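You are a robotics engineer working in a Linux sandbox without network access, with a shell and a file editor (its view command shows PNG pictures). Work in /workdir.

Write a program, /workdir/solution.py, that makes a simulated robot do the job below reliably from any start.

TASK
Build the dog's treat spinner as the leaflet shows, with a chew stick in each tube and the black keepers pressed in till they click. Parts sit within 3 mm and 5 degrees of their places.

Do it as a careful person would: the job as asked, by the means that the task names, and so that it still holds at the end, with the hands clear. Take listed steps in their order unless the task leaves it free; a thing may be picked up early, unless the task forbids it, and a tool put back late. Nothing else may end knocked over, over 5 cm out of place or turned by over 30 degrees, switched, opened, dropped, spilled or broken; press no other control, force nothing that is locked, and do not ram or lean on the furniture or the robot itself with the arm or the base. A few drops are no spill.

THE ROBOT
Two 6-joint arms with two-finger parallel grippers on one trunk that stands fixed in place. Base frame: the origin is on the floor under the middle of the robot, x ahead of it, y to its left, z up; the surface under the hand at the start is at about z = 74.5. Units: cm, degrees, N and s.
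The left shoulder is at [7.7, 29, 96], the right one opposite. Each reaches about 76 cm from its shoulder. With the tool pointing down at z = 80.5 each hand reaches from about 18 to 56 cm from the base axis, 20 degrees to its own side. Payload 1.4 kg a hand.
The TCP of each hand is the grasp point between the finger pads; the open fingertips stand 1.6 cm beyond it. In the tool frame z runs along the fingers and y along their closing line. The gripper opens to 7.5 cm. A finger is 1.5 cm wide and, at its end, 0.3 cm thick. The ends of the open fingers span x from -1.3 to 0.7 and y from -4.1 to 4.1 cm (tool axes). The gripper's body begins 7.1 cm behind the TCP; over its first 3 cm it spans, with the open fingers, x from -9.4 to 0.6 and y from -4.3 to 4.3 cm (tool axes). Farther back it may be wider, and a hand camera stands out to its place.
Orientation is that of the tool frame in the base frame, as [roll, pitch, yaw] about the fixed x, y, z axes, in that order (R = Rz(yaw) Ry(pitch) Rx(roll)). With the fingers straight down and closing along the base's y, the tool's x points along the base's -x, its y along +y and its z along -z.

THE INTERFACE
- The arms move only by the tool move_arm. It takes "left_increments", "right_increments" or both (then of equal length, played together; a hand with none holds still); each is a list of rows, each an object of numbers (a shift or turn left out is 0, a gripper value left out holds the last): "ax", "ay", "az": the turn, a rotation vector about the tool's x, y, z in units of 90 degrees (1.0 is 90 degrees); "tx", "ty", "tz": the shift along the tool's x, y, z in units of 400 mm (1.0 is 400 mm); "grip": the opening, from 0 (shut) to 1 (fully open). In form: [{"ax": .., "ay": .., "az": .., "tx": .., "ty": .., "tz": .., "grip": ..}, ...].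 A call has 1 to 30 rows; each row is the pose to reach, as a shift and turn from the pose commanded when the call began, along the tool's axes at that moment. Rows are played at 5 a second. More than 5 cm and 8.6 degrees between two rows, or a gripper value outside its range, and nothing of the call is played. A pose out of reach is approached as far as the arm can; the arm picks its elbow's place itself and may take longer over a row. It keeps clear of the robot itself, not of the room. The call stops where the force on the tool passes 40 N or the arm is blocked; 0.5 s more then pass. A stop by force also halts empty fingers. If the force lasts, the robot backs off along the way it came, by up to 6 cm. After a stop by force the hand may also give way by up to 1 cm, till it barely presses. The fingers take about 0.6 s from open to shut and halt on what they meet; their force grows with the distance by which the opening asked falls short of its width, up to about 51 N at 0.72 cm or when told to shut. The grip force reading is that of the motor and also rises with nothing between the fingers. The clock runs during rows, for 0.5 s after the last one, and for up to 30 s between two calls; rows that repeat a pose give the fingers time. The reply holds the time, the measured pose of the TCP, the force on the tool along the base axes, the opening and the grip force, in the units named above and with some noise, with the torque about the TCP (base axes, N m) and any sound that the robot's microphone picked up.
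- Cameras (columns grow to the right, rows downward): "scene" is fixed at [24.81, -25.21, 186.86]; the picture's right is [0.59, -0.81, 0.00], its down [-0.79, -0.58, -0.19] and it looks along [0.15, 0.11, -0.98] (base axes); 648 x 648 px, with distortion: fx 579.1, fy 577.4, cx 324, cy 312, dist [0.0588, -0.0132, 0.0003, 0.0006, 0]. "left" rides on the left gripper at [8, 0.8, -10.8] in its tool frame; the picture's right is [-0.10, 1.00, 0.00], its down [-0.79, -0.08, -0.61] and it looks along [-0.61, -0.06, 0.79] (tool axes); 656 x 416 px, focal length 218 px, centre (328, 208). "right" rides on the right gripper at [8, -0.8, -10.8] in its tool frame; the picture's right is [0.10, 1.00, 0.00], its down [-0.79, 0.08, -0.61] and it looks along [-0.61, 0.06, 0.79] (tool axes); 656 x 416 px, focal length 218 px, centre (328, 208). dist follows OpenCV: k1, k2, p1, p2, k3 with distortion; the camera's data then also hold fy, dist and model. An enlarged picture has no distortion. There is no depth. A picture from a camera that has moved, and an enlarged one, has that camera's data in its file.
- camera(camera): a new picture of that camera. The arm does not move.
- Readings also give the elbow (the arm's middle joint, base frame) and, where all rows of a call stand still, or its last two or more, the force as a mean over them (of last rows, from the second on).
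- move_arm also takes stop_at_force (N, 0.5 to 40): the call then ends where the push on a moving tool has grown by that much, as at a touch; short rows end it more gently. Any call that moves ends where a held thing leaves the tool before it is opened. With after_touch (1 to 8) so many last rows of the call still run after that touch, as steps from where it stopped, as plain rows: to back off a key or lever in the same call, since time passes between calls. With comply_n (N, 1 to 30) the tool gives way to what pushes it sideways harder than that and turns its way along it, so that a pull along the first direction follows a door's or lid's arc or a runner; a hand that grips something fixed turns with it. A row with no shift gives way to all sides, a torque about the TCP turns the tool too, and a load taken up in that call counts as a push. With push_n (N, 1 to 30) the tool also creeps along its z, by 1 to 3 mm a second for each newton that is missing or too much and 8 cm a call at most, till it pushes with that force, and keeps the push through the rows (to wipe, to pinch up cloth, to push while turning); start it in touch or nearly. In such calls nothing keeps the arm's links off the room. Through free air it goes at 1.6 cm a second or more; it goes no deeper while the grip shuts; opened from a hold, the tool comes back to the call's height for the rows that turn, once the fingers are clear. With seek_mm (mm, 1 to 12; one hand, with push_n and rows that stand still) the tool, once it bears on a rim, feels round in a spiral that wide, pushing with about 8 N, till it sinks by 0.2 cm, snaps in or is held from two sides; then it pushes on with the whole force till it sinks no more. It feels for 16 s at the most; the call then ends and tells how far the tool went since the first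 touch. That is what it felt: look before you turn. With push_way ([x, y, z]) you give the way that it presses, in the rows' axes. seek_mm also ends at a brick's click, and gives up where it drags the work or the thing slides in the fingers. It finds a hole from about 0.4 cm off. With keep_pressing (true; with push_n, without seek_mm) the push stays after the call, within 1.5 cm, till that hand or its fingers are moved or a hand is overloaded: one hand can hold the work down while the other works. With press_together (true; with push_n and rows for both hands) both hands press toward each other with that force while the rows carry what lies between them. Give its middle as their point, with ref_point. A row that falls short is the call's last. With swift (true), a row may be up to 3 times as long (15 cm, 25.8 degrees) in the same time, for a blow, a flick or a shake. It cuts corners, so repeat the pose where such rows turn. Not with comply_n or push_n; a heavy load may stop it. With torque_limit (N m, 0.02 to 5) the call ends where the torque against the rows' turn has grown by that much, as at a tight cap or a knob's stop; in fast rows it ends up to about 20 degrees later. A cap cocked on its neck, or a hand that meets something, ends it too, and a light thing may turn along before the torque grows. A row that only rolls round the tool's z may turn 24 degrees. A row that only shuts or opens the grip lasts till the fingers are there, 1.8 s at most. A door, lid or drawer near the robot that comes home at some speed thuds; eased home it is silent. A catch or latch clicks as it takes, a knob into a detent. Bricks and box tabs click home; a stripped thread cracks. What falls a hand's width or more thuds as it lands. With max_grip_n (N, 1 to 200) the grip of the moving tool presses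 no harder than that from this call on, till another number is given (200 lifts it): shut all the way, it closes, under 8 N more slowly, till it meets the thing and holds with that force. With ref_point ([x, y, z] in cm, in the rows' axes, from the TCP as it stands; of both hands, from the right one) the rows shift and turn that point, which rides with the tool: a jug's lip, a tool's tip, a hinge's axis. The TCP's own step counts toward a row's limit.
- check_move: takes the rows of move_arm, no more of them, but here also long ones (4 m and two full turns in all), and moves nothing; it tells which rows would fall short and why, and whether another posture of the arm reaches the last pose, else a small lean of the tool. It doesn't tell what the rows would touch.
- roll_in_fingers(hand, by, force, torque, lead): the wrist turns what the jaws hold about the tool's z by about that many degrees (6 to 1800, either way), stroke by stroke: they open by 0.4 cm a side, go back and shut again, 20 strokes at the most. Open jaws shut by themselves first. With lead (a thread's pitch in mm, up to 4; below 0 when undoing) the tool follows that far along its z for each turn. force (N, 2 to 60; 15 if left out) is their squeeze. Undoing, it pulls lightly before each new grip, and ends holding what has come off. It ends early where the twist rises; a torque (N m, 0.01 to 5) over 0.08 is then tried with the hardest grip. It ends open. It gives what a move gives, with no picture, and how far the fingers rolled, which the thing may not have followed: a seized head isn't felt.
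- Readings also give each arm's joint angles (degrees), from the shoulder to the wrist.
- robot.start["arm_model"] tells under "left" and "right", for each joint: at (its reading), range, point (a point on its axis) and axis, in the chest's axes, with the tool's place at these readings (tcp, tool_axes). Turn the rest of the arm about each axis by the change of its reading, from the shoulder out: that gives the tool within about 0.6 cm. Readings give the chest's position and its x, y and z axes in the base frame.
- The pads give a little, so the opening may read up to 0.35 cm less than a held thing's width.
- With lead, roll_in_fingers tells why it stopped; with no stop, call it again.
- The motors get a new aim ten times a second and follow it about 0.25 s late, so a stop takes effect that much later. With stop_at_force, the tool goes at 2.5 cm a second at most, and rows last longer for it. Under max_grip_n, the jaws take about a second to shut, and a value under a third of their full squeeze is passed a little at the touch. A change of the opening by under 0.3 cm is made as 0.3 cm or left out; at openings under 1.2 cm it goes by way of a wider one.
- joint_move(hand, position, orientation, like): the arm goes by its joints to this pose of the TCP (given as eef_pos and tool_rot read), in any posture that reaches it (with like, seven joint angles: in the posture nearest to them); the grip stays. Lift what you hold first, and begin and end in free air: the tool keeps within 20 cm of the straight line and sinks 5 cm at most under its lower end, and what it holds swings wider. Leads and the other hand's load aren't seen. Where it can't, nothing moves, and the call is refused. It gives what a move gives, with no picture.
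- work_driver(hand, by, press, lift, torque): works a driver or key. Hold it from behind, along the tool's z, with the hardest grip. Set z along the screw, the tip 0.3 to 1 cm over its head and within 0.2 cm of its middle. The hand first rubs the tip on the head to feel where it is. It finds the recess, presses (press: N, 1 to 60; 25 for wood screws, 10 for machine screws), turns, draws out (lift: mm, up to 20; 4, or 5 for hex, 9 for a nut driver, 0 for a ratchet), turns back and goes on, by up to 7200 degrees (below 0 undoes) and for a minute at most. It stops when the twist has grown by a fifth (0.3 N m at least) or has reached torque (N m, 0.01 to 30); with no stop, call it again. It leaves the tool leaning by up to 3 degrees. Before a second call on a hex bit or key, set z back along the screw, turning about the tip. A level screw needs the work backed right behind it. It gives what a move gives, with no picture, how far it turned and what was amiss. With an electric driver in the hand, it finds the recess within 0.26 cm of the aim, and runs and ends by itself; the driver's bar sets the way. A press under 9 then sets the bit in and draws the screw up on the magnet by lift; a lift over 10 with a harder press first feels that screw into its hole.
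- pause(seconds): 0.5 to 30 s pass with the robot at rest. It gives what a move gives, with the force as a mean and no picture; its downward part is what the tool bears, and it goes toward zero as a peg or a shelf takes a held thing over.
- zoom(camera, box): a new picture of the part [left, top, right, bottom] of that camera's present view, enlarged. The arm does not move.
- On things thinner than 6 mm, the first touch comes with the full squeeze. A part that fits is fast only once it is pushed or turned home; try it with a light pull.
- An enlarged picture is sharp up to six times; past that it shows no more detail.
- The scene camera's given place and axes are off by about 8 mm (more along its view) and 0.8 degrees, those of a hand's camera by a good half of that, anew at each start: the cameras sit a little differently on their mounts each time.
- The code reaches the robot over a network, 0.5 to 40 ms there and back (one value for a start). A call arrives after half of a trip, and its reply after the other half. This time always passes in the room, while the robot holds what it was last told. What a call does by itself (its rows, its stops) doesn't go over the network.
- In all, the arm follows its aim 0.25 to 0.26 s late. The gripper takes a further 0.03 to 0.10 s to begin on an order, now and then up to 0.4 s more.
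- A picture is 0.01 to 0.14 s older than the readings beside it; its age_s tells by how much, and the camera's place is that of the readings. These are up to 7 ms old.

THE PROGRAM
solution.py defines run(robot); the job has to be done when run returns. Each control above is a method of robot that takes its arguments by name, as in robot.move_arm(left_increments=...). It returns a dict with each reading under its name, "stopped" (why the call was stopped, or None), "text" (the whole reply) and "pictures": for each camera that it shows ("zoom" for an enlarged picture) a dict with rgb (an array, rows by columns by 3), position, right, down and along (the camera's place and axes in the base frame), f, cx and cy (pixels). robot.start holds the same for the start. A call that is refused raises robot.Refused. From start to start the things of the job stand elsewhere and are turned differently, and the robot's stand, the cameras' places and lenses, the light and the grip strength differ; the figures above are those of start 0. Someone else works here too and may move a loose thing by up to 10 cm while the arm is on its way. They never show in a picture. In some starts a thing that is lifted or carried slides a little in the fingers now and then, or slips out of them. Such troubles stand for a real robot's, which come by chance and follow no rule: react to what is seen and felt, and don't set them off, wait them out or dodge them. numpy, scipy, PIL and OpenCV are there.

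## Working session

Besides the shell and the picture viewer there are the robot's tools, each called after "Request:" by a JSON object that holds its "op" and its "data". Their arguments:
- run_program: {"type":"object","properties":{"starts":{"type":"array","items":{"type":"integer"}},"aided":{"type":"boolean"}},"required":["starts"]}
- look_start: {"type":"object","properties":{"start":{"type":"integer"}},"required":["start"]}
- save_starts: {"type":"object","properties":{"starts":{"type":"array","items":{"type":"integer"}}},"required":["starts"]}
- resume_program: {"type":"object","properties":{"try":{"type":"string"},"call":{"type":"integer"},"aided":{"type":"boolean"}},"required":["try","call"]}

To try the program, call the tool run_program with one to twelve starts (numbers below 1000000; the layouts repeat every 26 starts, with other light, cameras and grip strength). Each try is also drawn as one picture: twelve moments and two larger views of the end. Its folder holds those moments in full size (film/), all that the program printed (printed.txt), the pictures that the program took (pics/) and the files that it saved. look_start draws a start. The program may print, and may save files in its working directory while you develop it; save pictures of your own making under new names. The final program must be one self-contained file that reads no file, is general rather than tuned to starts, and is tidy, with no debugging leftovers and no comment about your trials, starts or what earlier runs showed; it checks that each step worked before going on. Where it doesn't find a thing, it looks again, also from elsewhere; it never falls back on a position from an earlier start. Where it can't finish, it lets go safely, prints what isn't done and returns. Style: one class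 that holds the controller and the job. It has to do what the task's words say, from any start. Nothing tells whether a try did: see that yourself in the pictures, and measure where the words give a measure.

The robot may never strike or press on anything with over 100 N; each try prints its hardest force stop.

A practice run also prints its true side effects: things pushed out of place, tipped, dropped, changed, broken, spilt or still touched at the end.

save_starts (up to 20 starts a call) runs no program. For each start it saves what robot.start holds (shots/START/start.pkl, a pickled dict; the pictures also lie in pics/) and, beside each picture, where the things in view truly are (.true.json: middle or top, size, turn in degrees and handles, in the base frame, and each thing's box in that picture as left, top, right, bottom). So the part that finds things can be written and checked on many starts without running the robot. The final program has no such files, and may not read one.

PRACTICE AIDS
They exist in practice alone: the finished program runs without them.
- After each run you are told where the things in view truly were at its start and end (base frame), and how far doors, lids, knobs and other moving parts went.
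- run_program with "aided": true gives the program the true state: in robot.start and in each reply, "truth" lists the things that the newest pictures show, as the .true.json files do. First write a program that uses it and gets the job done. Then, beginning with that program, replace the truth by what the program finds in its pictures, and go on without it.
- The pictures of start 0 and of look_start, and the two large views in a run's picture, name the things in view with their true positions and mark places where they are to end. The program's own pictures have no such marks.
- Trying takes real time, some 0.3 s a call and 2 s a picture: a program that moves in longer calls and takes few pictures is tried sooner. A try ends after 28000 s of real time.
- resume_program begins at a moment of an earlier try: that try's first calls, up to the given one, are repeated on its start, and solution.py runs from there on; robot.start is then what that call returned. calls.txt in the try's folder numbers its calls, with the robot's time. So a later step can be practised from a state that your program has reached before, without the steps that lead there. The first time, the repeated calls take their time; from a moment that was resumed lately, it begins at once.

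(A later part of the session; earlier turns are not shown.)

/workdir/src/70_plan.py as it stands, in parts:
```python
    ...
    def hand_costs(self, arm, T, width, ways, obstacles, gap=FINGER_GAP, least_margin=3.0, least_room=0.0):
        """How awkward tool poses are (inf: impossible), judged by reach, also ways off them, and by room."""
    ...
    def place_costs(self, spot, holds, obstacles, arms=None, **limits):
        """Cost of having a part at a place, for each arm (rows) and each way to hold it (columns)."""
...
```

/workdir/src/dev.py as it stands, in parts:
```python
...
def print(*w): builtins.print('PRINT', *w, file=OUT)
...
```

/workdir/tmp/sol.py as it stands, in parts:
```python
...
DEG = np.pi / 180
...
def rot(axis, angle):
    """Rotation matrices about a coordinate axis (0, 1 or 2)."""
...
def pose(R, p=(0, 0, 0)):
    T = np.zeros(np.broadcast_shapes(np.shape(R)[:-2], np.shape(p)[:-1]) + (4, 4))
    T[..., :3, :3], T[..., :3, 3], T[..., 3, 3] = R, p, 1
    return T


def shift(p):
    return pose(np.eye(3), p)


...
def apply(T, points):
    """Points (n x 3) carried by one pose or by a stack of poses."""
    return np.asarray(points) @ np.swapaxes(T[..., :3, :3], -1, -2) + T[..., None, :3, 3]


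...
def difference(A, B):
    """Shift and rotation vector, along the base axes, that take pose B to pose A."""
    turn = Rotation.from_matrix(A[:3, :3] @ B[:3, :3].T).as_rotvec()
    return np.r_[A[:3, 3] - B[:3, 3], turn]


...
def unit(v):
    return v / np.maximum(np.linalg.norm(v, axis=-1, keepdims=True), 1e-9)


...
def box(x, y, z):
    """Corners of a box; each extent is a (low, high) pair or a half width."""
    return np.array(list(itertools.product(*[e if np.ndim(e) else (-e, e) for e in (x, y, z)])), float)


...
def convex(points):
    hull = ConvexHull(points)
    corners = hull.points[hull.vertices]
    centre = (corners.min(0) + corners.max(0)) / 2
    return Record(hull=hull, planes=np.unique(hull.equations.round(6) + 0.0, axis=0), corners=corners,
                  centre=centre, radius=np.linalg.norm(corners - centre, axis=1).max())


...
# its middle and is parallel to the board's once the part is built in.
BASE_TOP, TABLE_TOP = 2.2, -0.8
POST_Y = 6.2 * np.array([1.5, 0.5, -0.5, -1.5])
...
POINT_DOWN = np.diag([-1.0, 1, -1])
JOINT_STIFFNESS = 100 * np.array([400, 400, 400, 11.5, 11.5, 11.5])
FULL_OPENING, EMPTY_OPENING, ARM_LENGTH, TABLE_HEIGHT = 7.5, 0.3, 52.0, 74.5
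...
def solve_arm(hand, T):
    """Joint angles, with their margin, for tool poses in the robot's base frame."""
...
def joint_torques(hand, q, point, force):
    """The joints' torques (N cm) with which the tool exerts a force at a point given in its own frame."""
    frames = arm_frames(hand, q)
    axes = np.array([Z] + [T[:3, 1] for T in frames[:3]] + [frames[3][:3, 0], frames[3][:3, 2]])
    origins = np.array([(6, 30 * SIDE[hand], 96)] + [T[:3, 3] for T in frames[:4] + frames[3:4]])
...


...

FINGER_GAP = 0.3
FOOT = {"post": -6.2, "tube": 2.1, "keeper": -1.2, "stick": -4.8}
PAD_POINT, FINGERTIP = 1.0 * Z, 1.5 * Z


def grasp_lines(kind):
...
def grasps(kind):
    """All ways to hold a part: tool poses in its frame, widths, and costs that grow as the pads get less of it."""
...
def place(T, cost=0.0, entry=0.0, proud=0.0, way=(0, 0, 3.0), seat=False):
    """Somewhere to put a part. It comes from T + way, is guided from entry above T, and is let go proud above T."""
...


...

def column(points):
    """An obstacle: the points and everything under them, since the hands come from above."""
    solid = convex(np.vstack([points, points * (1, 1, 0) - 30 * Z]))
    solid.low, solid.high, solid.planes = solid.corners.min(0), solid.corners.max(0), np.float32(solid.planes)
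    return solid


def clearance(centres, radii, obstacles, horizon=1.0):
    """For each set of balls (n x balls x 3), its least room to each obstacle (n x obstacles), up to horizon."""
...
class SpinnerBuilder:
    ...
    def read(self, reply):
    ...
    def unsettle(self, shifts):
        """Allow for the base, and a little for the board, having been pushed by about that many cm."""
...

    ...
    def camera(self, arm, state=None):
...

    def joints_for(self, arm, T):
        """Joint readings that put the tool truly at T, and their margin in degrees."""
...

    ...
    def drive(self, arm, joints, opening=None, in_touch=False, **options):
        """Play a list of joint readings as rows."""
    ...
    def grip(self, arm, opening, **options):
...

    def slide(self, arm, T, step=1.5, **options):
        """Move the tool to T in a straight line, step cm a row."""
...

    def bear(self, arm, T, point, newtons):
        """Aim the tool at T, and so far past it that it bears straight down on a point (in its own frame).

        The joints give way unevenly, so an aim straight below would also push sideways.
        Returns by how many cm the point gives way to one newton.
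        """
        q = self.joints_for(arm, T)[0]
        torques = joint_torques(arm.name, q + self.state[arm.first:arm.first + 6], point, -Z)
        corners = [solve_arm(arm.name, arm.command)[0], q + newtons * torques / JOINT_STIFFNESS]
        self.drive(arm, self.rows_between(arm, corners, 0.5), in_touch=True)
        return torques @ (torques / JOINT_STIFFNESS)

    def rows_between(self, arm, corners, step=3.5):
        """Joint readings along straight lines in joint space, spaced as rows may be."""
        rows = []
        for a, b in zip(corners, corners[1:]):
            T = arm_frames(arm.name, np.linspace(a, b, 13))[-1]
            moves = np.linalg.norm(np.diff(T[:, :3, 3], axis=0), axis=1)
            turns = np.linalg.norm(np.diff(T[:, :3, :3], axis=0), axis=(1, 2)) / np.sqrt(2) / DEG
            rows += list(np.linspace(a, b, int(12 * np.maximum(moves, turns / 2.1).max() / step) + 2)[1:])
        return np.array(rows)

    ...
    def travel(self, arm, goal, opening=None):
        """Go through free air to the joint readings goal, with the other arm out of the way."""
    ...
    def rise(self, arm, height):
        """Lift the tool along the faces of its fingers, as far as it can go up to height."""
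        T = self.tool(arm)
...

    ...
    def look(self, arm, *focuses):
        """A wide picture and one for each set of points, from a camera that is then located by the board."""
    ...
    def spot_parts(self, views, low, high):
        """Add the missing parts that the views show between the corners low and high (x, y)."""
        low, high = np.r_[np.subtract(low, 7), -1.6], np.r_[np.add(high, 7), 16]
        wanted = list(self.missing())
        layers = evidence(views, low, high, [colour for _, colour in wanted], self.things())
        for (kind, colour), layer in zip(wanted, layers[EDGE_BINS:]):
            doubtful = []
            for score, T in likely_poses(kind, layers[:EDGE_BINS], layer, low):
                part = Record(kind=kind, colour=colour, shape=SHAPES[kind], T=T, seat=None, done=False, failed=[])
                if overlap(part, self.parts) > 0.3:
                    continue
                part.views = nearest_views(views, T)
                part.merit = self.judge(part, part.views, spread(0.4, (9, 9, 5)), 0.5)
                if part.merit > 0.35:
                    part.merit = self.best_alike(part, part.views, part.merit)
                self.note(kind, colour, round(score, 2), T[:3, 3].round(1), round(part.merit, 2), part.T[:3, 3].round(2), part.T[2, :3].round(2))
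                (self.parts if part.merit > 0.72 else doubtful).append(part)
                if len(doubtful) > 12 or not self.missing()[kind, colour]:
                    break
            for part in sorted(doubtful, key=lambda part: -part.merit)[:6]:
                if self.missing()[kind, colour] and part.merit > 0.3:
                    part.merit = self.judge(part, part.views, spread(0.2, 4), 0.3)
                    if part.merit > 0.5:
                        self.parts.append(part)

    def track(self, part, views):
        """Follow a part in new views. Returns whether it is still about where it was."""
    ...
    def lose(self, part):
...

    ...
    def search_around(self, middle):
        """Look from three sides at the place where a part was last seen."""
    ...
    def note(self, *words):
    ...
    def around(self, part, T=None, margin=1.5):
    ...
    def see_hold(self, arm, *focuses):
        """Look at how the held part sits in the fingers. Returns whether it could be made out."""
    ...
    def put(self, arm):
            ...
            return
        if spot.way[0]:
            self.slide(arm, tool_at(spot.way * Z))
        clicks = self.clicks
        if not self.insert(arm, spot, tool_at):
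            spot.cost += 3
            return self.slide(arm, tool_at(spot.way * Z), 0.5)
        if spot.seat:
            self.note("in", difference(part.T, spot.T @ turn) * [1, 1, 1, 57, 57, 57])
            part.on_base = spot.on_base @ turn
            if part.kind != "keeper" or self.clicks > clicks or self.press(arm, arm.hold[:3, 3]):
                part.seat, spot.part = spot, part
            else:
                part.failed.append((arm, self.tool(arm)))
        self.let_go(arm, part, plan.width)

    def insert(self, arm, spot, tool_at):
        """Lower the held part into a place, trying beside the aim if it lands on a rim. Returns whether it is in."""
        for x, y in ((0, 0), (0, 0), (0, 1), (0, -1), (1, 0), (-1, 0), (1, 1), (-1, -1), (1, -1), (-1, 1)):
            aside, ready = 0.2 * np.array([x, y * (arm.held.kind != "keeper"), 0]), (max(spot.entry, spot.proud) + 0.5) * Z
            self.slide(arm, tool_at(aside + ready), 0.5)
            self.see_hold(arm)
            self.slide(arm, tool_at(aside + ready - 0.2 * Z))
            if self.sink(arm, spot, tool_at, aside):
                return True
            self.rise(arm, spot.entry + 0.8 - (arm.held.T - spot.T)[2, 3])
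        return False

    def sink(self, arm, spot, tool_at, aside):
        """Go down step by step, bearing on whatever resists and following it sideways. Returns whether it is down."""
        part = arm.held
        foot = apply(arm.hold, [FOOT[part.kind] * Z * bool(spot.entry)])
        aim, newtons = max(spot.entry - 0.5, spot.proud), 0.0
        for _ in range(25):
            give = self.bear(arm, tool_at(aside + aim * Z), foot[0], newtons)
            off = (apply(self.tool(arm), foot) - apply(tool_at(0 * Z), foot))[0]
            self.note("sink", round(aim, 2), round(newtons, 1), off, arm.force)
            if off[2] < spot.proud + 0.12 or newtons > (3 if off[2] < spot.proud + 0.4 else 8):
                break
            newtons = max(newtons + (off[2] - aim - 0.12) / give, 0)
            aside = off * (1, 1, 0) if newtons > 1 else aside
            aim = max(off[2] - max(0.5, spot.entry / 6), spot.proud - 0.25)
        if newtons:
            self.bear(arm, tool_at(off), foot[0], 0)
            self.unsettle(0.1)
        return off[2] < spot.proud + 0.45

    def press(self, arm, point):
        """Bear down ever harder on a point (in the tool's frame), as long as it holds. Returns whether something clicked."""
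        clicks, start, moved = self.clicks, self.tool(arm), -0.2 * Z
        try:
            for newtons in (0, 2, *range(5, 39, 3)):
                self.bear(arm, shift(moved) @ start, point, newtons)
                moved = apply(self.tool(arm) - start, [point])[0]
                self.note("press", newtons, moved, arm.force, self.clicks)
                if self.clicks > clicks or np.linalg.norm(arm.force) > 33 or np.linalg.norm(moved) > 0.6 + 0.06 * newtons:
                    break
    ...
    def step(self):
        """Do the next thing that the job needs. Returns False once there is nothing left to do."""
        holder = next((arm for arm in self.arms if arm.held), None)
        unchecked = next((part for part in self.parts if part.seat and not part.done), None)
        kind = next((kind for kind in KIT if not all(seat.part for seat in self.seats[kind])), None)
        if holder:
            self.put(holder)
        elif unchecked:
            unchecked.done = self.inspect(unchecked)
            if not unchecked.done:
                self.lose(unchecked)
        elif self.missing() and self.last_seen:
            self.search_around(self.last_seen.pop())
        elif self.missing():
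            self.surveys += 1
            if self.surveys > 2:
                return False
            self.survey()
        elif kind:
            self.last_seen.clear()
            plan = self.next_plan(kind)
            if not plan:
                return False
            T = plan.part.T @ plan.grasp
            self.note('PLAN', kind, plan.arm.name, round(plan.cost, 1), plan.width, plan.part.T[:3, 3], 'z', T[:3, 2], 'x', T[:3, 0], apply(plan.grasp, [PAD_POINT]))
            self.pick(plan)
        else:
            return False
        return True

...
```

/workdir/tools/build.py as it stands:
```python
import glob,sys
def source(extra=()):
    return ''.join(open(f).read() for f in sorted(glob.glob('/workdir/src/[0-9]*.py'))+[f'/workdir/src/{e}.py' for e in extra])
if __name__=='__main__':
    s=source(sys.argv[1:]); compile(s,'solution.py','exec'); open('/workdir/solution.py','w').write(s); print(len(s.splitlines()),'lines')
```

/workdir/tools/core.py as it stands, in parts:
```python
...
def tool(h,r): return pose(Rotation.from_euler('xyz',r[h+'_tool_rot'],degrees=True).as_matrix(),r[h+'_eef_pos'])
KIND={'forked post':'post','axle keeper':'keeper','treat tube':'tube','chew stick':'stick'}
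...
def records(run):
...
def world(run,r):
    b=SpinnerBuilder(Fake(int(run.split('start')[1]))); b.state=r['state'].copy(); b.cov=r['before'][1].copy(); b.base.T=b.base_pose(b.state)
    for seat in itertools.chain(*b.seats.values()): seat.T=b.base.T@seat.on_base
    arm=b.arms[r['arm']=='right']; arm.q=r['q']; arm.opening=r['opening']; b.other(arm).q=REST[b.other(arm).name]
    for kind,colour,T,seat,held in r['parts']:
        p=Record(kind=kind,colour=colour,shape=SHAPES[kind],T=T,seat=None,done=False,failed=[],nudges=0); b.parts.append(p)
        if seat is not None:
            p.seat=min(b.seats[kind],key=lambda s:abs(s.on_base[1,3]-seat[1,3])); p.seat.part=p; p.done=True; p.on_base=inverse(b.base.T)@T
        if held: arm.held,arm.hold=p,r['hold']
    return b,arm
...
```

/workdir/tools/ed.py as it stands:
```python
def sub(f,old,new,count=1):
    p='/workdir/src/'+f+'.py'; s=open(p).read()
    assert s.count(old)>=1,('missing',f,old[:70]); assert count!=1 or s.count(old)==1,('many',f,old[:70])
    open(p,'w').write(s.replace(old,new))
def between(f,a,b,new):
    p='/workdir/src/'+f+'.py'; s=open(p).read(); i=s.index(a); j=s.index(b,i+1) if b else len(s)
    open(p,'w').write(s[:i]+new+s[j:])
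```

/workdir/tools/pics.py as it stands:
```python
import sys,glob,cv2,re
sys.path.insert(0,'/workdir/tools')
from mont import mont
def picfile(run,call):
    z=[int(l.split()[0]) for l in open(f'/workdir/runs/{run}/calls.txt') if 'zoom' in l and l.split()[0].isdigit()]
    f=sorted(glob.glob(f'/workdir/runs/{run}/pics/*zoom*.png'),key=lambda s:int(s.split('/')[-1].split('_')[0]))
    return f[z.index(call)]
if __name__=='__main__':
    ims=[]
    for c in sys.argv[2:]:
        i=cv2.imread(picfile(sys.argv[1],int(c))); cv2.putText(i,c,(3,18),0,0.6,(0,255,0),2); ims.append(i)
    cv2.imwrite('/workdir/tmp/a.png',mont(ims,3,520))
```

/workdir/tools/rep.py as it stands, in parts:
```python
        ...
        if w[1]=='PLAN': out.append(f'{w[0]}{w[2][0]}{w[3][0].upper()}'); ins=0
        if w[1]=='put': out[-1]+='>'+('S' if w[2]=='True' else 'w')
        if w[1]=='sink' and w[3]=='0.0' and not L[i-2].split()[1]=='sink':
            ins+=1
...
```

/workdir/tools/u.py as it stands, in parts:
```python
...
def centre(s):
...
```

View /workdir/tmp/a.png

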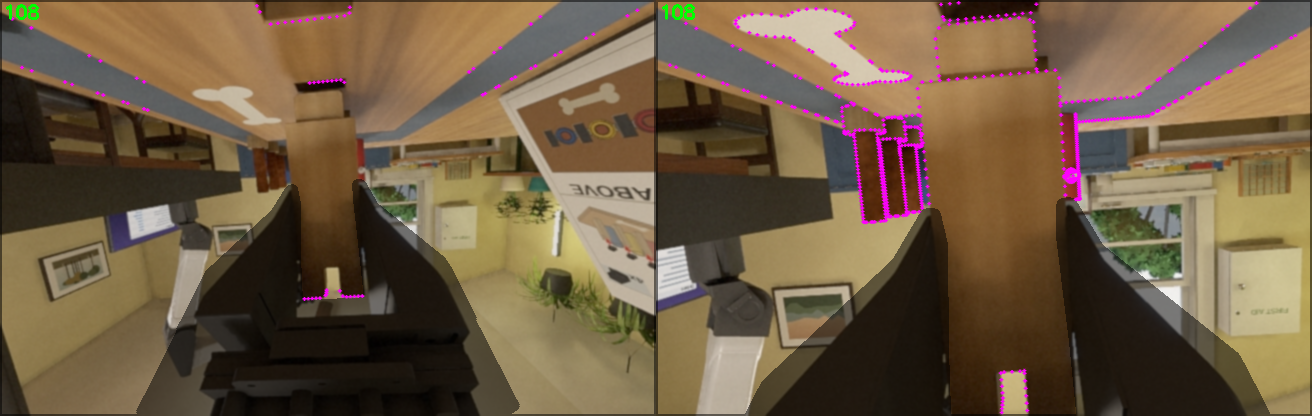

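```bash
cd /workdir && cat >> tools/core.py <<'E'
def true_poses(run,R):
    """per record: true centres of parts in the frame of the estimated base, via the true base"""
    base=np.r_[centre(int(run.split('start')[1])%26),75.3]; out={}
    for n,r in R.items():
        for t in r['truth'] or []:
            if t['name']=='spinner base': base=np.r_[t['centre'][:2],75.3]
        out[n]=[(KIND[t['name']],np.array(t['centre'])-base+np.r_[r['state'][4:6],0],t) for t in r['truth'] or [] if t['name'] in KIND]
    return out
E
cat > tmp/b.py <<'E'
import sys; sys.path.insert(0,'tools')
from core import *
for run,lim in (('014_start0',419),('014_start1',999),('015_start3',150),('015_start0',50)):
    R=records(run); TP=true_poses(run,R)
    for n,r in R.items():
        if n>lim: break
        for kind,c,T,seat,held in r['parts']:
            if not held or abs(T[0,3])>1 or abs(T[1,3])>10: continue
            m=[(np.linalg.norm(p-T[:3,3]),p,t) for k,p,t in TP[n] if k==kind]
            if not m: continue
            d,p,t=min(m,key=lambda x:x[0])
            if d<1.5:
                s=T[:3,3]-r['T'][:3,3]; print(run[2:],n,kind,'err',T[:3,3]-p,'along %.2f'%((T[:3,3]-p)@unit(s)),'sight',s.round(0),'tilt',t['tilt'],(T[:2,2]*57).round(1),t['yaw'])
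E
python3 tmp/b.py
```

```text
4_start0 45 post err [ 0.13 -0.03 -0.05] along 0.14 sight [15.  0. -4.] tilt 1 [ 0.4 -0.4] 90.0
4_start0 48 post err [ 0.13 -0.04 -0.09] along 0.15 sight [15.  0. -4.] tilt 0 [ 0.3 -0.2] 90.0
4_start0 99 post err [ 0.11 -0.04  0.05] along 0.09 sight [15.  1. -4.] tilt 1 [ 0.6 -0.5] -91.0
4_start0 102 post err [ 0.13  0.05 -0.03] along 0.13 sight [15.  1. -4.] tilt 1 [ 0.3 -0.1] -91.0
4_start0 165 post err [-0.   -0.   -0.06] along 0.06 sight [  0.  -1. -14.] tilt 1 [ 0.1 -0.9] -93.0
4_start0 226 post err [ 0.19  0.04 -0.02] along 0.17 sight [14. -0. -7.] tilt 2 [ 0.  -0.3] -91.0
4_start0 229 post err [ 0.22 -0.02 -0.09] along 0.24 sight [14. -0. -7.] tilt 2 [ 0.5 -0.3] -90.0
4_start0 279 post err [ 0.02  0.07 -0.04] along 0.03 sight [  0.  -1. -12.] tilt 1 [ 0.1 -1.2] -90.0
4_start0 282 post err [0.04 0.02 0.01] along -0.01 sight [  0.  -2. -12.] tilt 0 [ 0.1 -0.5] -90.0
4_start0 333 tube err [ 0.05  0.2  -0.09] along 0.21 sight [  3.  13. -11.] tilt 1 [0.4 0.3] 90.0
4_start0 361 tube err [ 0.07 -0.05  0.15] along -0.14 sight [ -1.  12. -12.] tilt 1 [-0.1  0.1] -90.0
4_start0 391 tube err [0.07 0.01 0.07] along -0.06 sight [ -1.  10. -13.] tilt 1 [0.2 0. ] -90.0
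4_start0 415 keeper err [-0.01 -0.03 -0.03] along 0.00 sight [  1.  10. -11.] tilt 2 [-1.3 -0.4] -90.0
4_start0 418 keeper err [-0.05 -0.03  0.01] along -0.03 sight [  1.  10. -12.] tilt 0 [0.1 0.2] -90.0
4_start1 45 post err [ 0.01  0.03 -0.09] along 0.09 sight [  1.   2. -14.] tilt 0 [0.2 0.6] 89.0
4_start1 48 post err [ 0.05  0.03 -0.07] along 0.08 sight [  1.   2. -14.] tilt 0 [0.1 0.2] 90.0
4_start1 96 post err [ 0.09  0.   -0.  ] along 0.08 sight [ 13.  -1. -10.] tilt 1 [-0.  -0.5] 90.0
4_start1 99 post err [ 0.13 -0.04 -0.09] along 0.16 sight [ 13.  -1. -10.] tilt 1 [ 0.4 -0.4] 90.0
4_start1 169 post err [0.01 0.02 0.  ] along -0.01 sight [  1.  -4. -14.] tilt 1 [ 0.1 -1.2] -90.0
4_start1 172 post err [-0.03 -0.03 -0.04] along 0.04 sight [  1.  -4. -14.] tilt 0 [-0.  -0.6] -90.0
5_start3 46 post err [ 0.1  -0.03 -0.03] along 0.10 sight [13. -1. -3.] tilt 2 [-0.1 -1.1] -90.0
5_start3 49 post err [ 0.26 -0.03 -0.05] along 0.26 sight [13. -1. -3.] tilt 1 [ 0.2 -0.5] -90.0
5_start3 78 post err [0.06 0.08 0.04] along -0.05 sight [  1.  -1. -15.] tilt 1 [-0.6 -0.7] -90.0
5_start3 81 post err [ 0.    0.07 -0.03] along 0.02 sight [  1.  -1. -15.] tilt 0 [ 0.  -0.5] -90.0
5_start3 105 post err [0.05 0.08 0.01] along -0.08 sight [ -1. -14.   1.] tilt 1 [-0.5 -0.1] -90.0
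5_start3 108 post err [0.08 0.11 0.  ] along -0.11 sight [ -1. -14.   2.] tilt 1 [ 0.1 -0.4] -90.0
5_start3 122 post err [-0.04  0.    0.01] along 0.00 sight [ -1. -14.   2.] tilt 1 [0.  0.1] -89.0
5_start3 135 post err [-0.03  0.12 -0.01] along -0.12 sight [ -1. -14.   2.] tilt 2 [-0.1  0.5] -89.0
5_start3 149 post err [-0.04  0.04  0.  ] along -0.03 sight [ -1. -14.   2.] tilt 1 [0.1 0.3] -89.0
5_start0 46 post err [-0.05  0.01  0.05] along -0.04 sight [14.  1.  1.] tilt 1 [ 0.5 -0.6] 89.0
5_start0 49 post err [-0.07  0.04  0.04] along -0.06 sight [14.  1.  1.] tilt 0 [ 0.6 -0.2] 90.0
```

```bash
cd /workdir && python3 - <<'E'
import sys; sys.path.insert(0,'tools')
from ed import *
between('40_robot','    def bear(self','    def rows_between','''    def bear(self, arm, poses, point, force):
        """Take the tool through the poses, aimed so far past them that it exerts a force at a point (in its own frame).

        The joints give way unevenly, so an aim straight below would also push sideways.
        """
        errors = self.state[arm.first:arm.first + 6]
        joints = [q + joint_torques(arm.name, q + errors, point, force) / JOINT_STIFFNESS
                  for q in self.joints_for(arm, np.reshape(poses, (-1, 4, 4)))[0]]
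        self.drive(arm, self.rows_between(arm, [solve_arm(arm.name, arm.command)[0]] + joints, 0.5), in_touch=True)

''')
sub('20_shapes','11.5, 11.5, 11.5','11, 11, 11')
between('80_act','    def insert(self',None,'''    def insert(self, arm, spot, tool_at):
        """Lower the held part into a place, trying beside the aim if it lands on a rim. Returns whether it is in."""
        part, ready = arm.held, (max(spot.entry, spot.proud) + 0.5) * Z
        mouth = [spot.T[:3, 3] + (FOOT[part.kind] + spot.entry + 0.8) * Z + box(2.2, 1.5, 1.5)] * bool(spot.entry)
        # The camera judges distance less well than direction, so most tries lie along its line of sight.
        along = unit((spot.T - self.camera(arm))[:3, 3] * (1, 1, 0))
        for a, b in ((0, 0), (-1, 0), (1, 0), (0, 0), (0, 1), (0, -1), (-1.8, 0), (1.8, 0), (-1, 1), (1, -1), (-1, -1), (1, 1)):
            aside = 0.2 * (a * along + b * np.cross(Z, along)) * (1, part.kind != "keeper", 0)
            self.slide(arm, tool_at(aside + ready), 0.5)
            self.see_hold(arm, *mouth)
            self.slide(arm, tool_at(aside + ready - 0.2 * Z))
            if self.sink(arm, spot, lambda offset: tool_at(aside + offset)):
                if not spot.entry:
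                    return True
                self.see_hold(arm, *mouth)
                miss = difference(part.T, tool_at(spot.proud * Z) @ arm.hold)
                self.note("in", miss * [1, 1, 1, 57, 57, 57])
                if (np.abs(miss) < SNUG[part.kind]).all():
                    return True
            self.rise(arm, spot.entry + 1.2 - (part.T - spot.T)[2, 3])
        return False

    def sink(self, arm, spot, tool_at):
        """Go down step by step, wiggling where something resists. Returns whether the part got all the way down."""
        foot = apply(arm.hold, [FOOT[arm.held.kind] * Z * bool(spot.entry)])[0]
        wiggle = rot(2, np.arange(12) * 60 * DEG) @ X * np.r_[[0.25] * 11, 0][:, None]

        def reach(offsets, newtons):
            self.bear(arm, tool_at(offsets), foot, -newtons * Z)
            self.note("sink", np.reshape(offsets, (-1, 3))[-1, 2].round(2), newtons, apply(self.tool(arm) - tool_at(0 * Z), [foot])[0], arm.force)
            return apply(self.tool(arm) - tool_at(0 * Z), [foot])[0, 2]

        first, last = max(spot.entry - 0.45, spot.proud), spot.proud - 0.15 * (not spot.proud)
        for aim in np.linspace(first, last, min(int((first - last) / 0.45) + 2, 7) if spot.entry else 1):
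            height = reach(aim * Z, 0)
            if height > max(aim, spot.proud + 0.1) + 0.33:
                reach(wiggle + height * Z, 4)
                height = reach(aim * Z, 0)
                if height > max(aim, spot.proud + 0.1) + 0.3:
                    break
        if height > aim + 0.15:
            self.unsettle(0.1)
            reach((height - 0.05) * Z, 0)
        return height < spot.proud + 0.45

    def press(self, arm, point):
        """Bear down ever harder on a point (in the tool's frame), as long as it holds. Returns whether something clicked."""
        clicks, start, moved = self.clicks, self.tool(arm), -0.2 * Z
        try:
            for newtons in (0, 2, *range(5, 39, 3)):
                self.bear(arm, shift(moved * Z) @ start, point, -newtons * Z)
                moved = apply(self.tool(arm) - start, [point])[0]
                self.note("press", newtons, moved, arm.force, self.clicks)
                if self.clicks > clicks or np.linalg.norm(arm.force) > 33 or np.linalg.norm(moved) > 0.6 + 0.06 * newtons:
                    break
        except InterruptedError as trouble:
            print("The press has ended:", trouble)
        self.bear(arm, start, point, 0 * Z)
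        self.unsettle(0.1)
        return self.clicks > clicks

    def drag(self, part):
        """Draw a part that no grasp can reach to a better place, with the shut fingertips on its top."""
        choice = self.plan_drag(part)
        part.drags += 1
        if choice is None:
            return
        arm, R, way = choice
        self.note("DRAG", part.kind, arm.name, part.T[:3, 3], way, R[:, 2])
        tip = FINGERTIP - np.clip(5 * R[2, 0], -0.55, 0.55) * X

        def tool_at(offset):
            return pose(R, top_of(part) + offset - R @ tip)

        self.travel(arm, self.joints_for(arm, tool_at(4 * Z))[0], 5)
        if not self.track(part, [self.look(arm, self.around(part))]):
            return self.lose(part)
        self.grip(arm, 0)
        self.slide(arm, tool_at(-0.3 * Z), 0.5, in_touch=True)
        self.bear(arm, tool_at(np.linspace(0 * way, way, 5)), tip, 1.5 * unit(way) - 3.5 * Z)
        self.rise(arm, 4)
        part.T, part.failed = shift(way) @ part.T, []
        self.search_around(part.T[:3, 3])
''')
sub('80_act','''            self.note("in", difference(part.T, spot.T @ turn) * [1, 1, 1, 57, 57, 57])\n''','')
sub('25_grasps','FINGER_GAP = 0.3\n','''FINGER_GAP = 0.3
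SNUG = {kind: np.r_[shifts, np.array(turns) * DEG] for kind, shifts, turns in (
    ("post", (0.6, 0.6, 0.5), (6, 6, 6)), ("tube", (0.6, 0.6, 0.6), (7, 12, 7)),
    ("keeper", (0.4, 0.17, 0.4), (8, 6, 6)), ("stick", (1.0, 1.0, 1.2), (12, 12, 180)))}
''')
sub('25_grasps','def column(points)','''def top_of(part):
    """The point of a part's main block that lies straight above that block's middle."""
    solid = convex(apply(part.T, part.shape.blocks[0]))
    lids = solid.planes[solid.planes[:, 2] > 0.01]
    return solid.centre - Z * ((lids[:, :3] @ solid.centre + lids[:, 3]) / lids[:, 2]).max()


def column(points)''')
sub('60_find','done=False, failed=[]','done=False, failed=[], drags=0')
open('src/70_plan.py','a').write('''
    def plan_drag(self, part):
        """An arm, its tool's orientation and a shift with which to draw a part to where it can be grasped, or None."""
        obstacles, holds = self.obstacles(part), grasps(part.kind)
        skin = apply(part.T, part.shape.skin) + 0.25 * Z
        ways = np.vstack([rot(2, np.arange(0, 360, 22.5) * DEG) @ X * length for length in (3.5, 7)])
        rooms = np.array([clearance(skin + share * ways[:, None], 0, obstacles).min(1) for share in np.linspace(0, 1, 6)])
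        ends = part.T[:3, 3] + ways
        possible = (rooms.min(0) > min(rooms[0, 0], 0) - 0.15) & (ends[:, 0] > min(part.T[0, 3] - 0.1, TABLE_FRONT + 3))
        merits = [0.3 * np.linalg.norm(way) - 3 * room + min(20, np.min(
            self.place_costs(place(shift(way) @ part.T), holds, obstacles) + holds.cost))
            for way, room in zip(ways[possible], rooms[1:].mean(0)[possible])]
        turns = np.array(list(itertools.product(range(0, 360, 20), range(0, 51, 10), range(0, 360, 20)))) * DEG
        R = rot(2, turns[:, 0]) @ rot(1, turns[:, 1]) @ rot(2, turns[:, 2]) @ POINT_DOWN
        T, everything = pose(R, top_of(part) + 0.9 * Z - R @ FINGERTIP), self.obstacles()
        for way in np.roll(ways[possible][np.argsort(merits)], -part.drags, 0):
            cost = np.array([self.hand_costs(arm, T, np.zeros(len(T)), [3 * Z], everything, 0) + 3 * turns[:, 1]
                             + self.hand_costs(arm, shift(way) @ T, np.zeros(len(T)), [3 * Z], obstacles, 0) for arm in self.arms])
            row, k = np.unravel_index(np.argmin(cost), cost.shape)
            if np.isfinite(cost[row, k]):
                return self.arms[row], R[k], way
        return None
''')
sub('20_shapes','BASE_TOP, TABLE_TOP = 2.2, -0.8','BASE_TOP, TABLE_TOP, TABLE_FRONT = 2.2, -0.8, -21.0')
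sub('90_job','''            if not plan:
                return False
''','''            if not plan:
                part = min((part for part in self.parts if part.kind == kind and not part.seat), key=lambda part: part.drags)
                if part.drags > 3:
                    return False
                self.drag(part)
                return True
''')
E
sed -i 's/nudges=0/drags=0/' tools/core.py
python3 - <<'E'
p='/workdir/tools/rep.py'; s=open(p).read()
s=s.replace("w[3]=='0.0' and not","not").replace("        if w[1]=='put'","        if w[1]=='DRAG': out.append(w[0]+'DRAG')\n        if w[1]=='put'").replace("out[-1]+='>'+('S' if w[2]=='True' else 'w')","out[-1]+='>'+('S' if w[2]=='True' else 'w'); ins=0")
open(p,'w').write(s)
E
python3 tools/build.py dev; cat > tmp/d.py <<'E'
import sys,time; sys.path.insert(0,'tools')
from core import *
for run in sys.argv[1:]:
    R=records(run); b,arm=world(run,R[max(R)])
    for p in b.parts:
        if p.kind=='post' and not p.seat:
            t=time.time(); c=b.plan_drag(p); print(run,p.T[:3,3],p.T[:3,2],p.T[:3,0],top_of(p),c and (c[0].name,c[1][:,2],c[2]),time.time()-t)
E
python3 tmp/d.py 014_start1 015_start0 015_start3
```

```text
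1703 lines
014_start1 [-2.15 16.67  1.8 ] [-1.   -0.02 -0.01] [ 0.02 -0.87 -0.49] [-2.95 16.66  2.82] ('left', array([ 0.,  0., -1.]), array([-2.47,  2.47,  0.  ])) 0.53336501121521
015_start0 [ 7.13 -9.46  4.22] [ 1.   -0.04  0.  ] [ 0. -0. -1.] [ 7.92 -9.49  6.22] ('right', array([ 0.13,  0.11, -0.98]), array([-0., -7.,  0.])) 0.14851021766662598
015_start3 [-16.6   24.35   0.87] [-0.02  1.   -0.01] [-1.   -0.02 -0.  ] [-16.61  25.15   1.76] ('left', array([ 0.,  0., -1.]), array([-1.34,  3.23,  0.  ])) 0.30400753021240234
```

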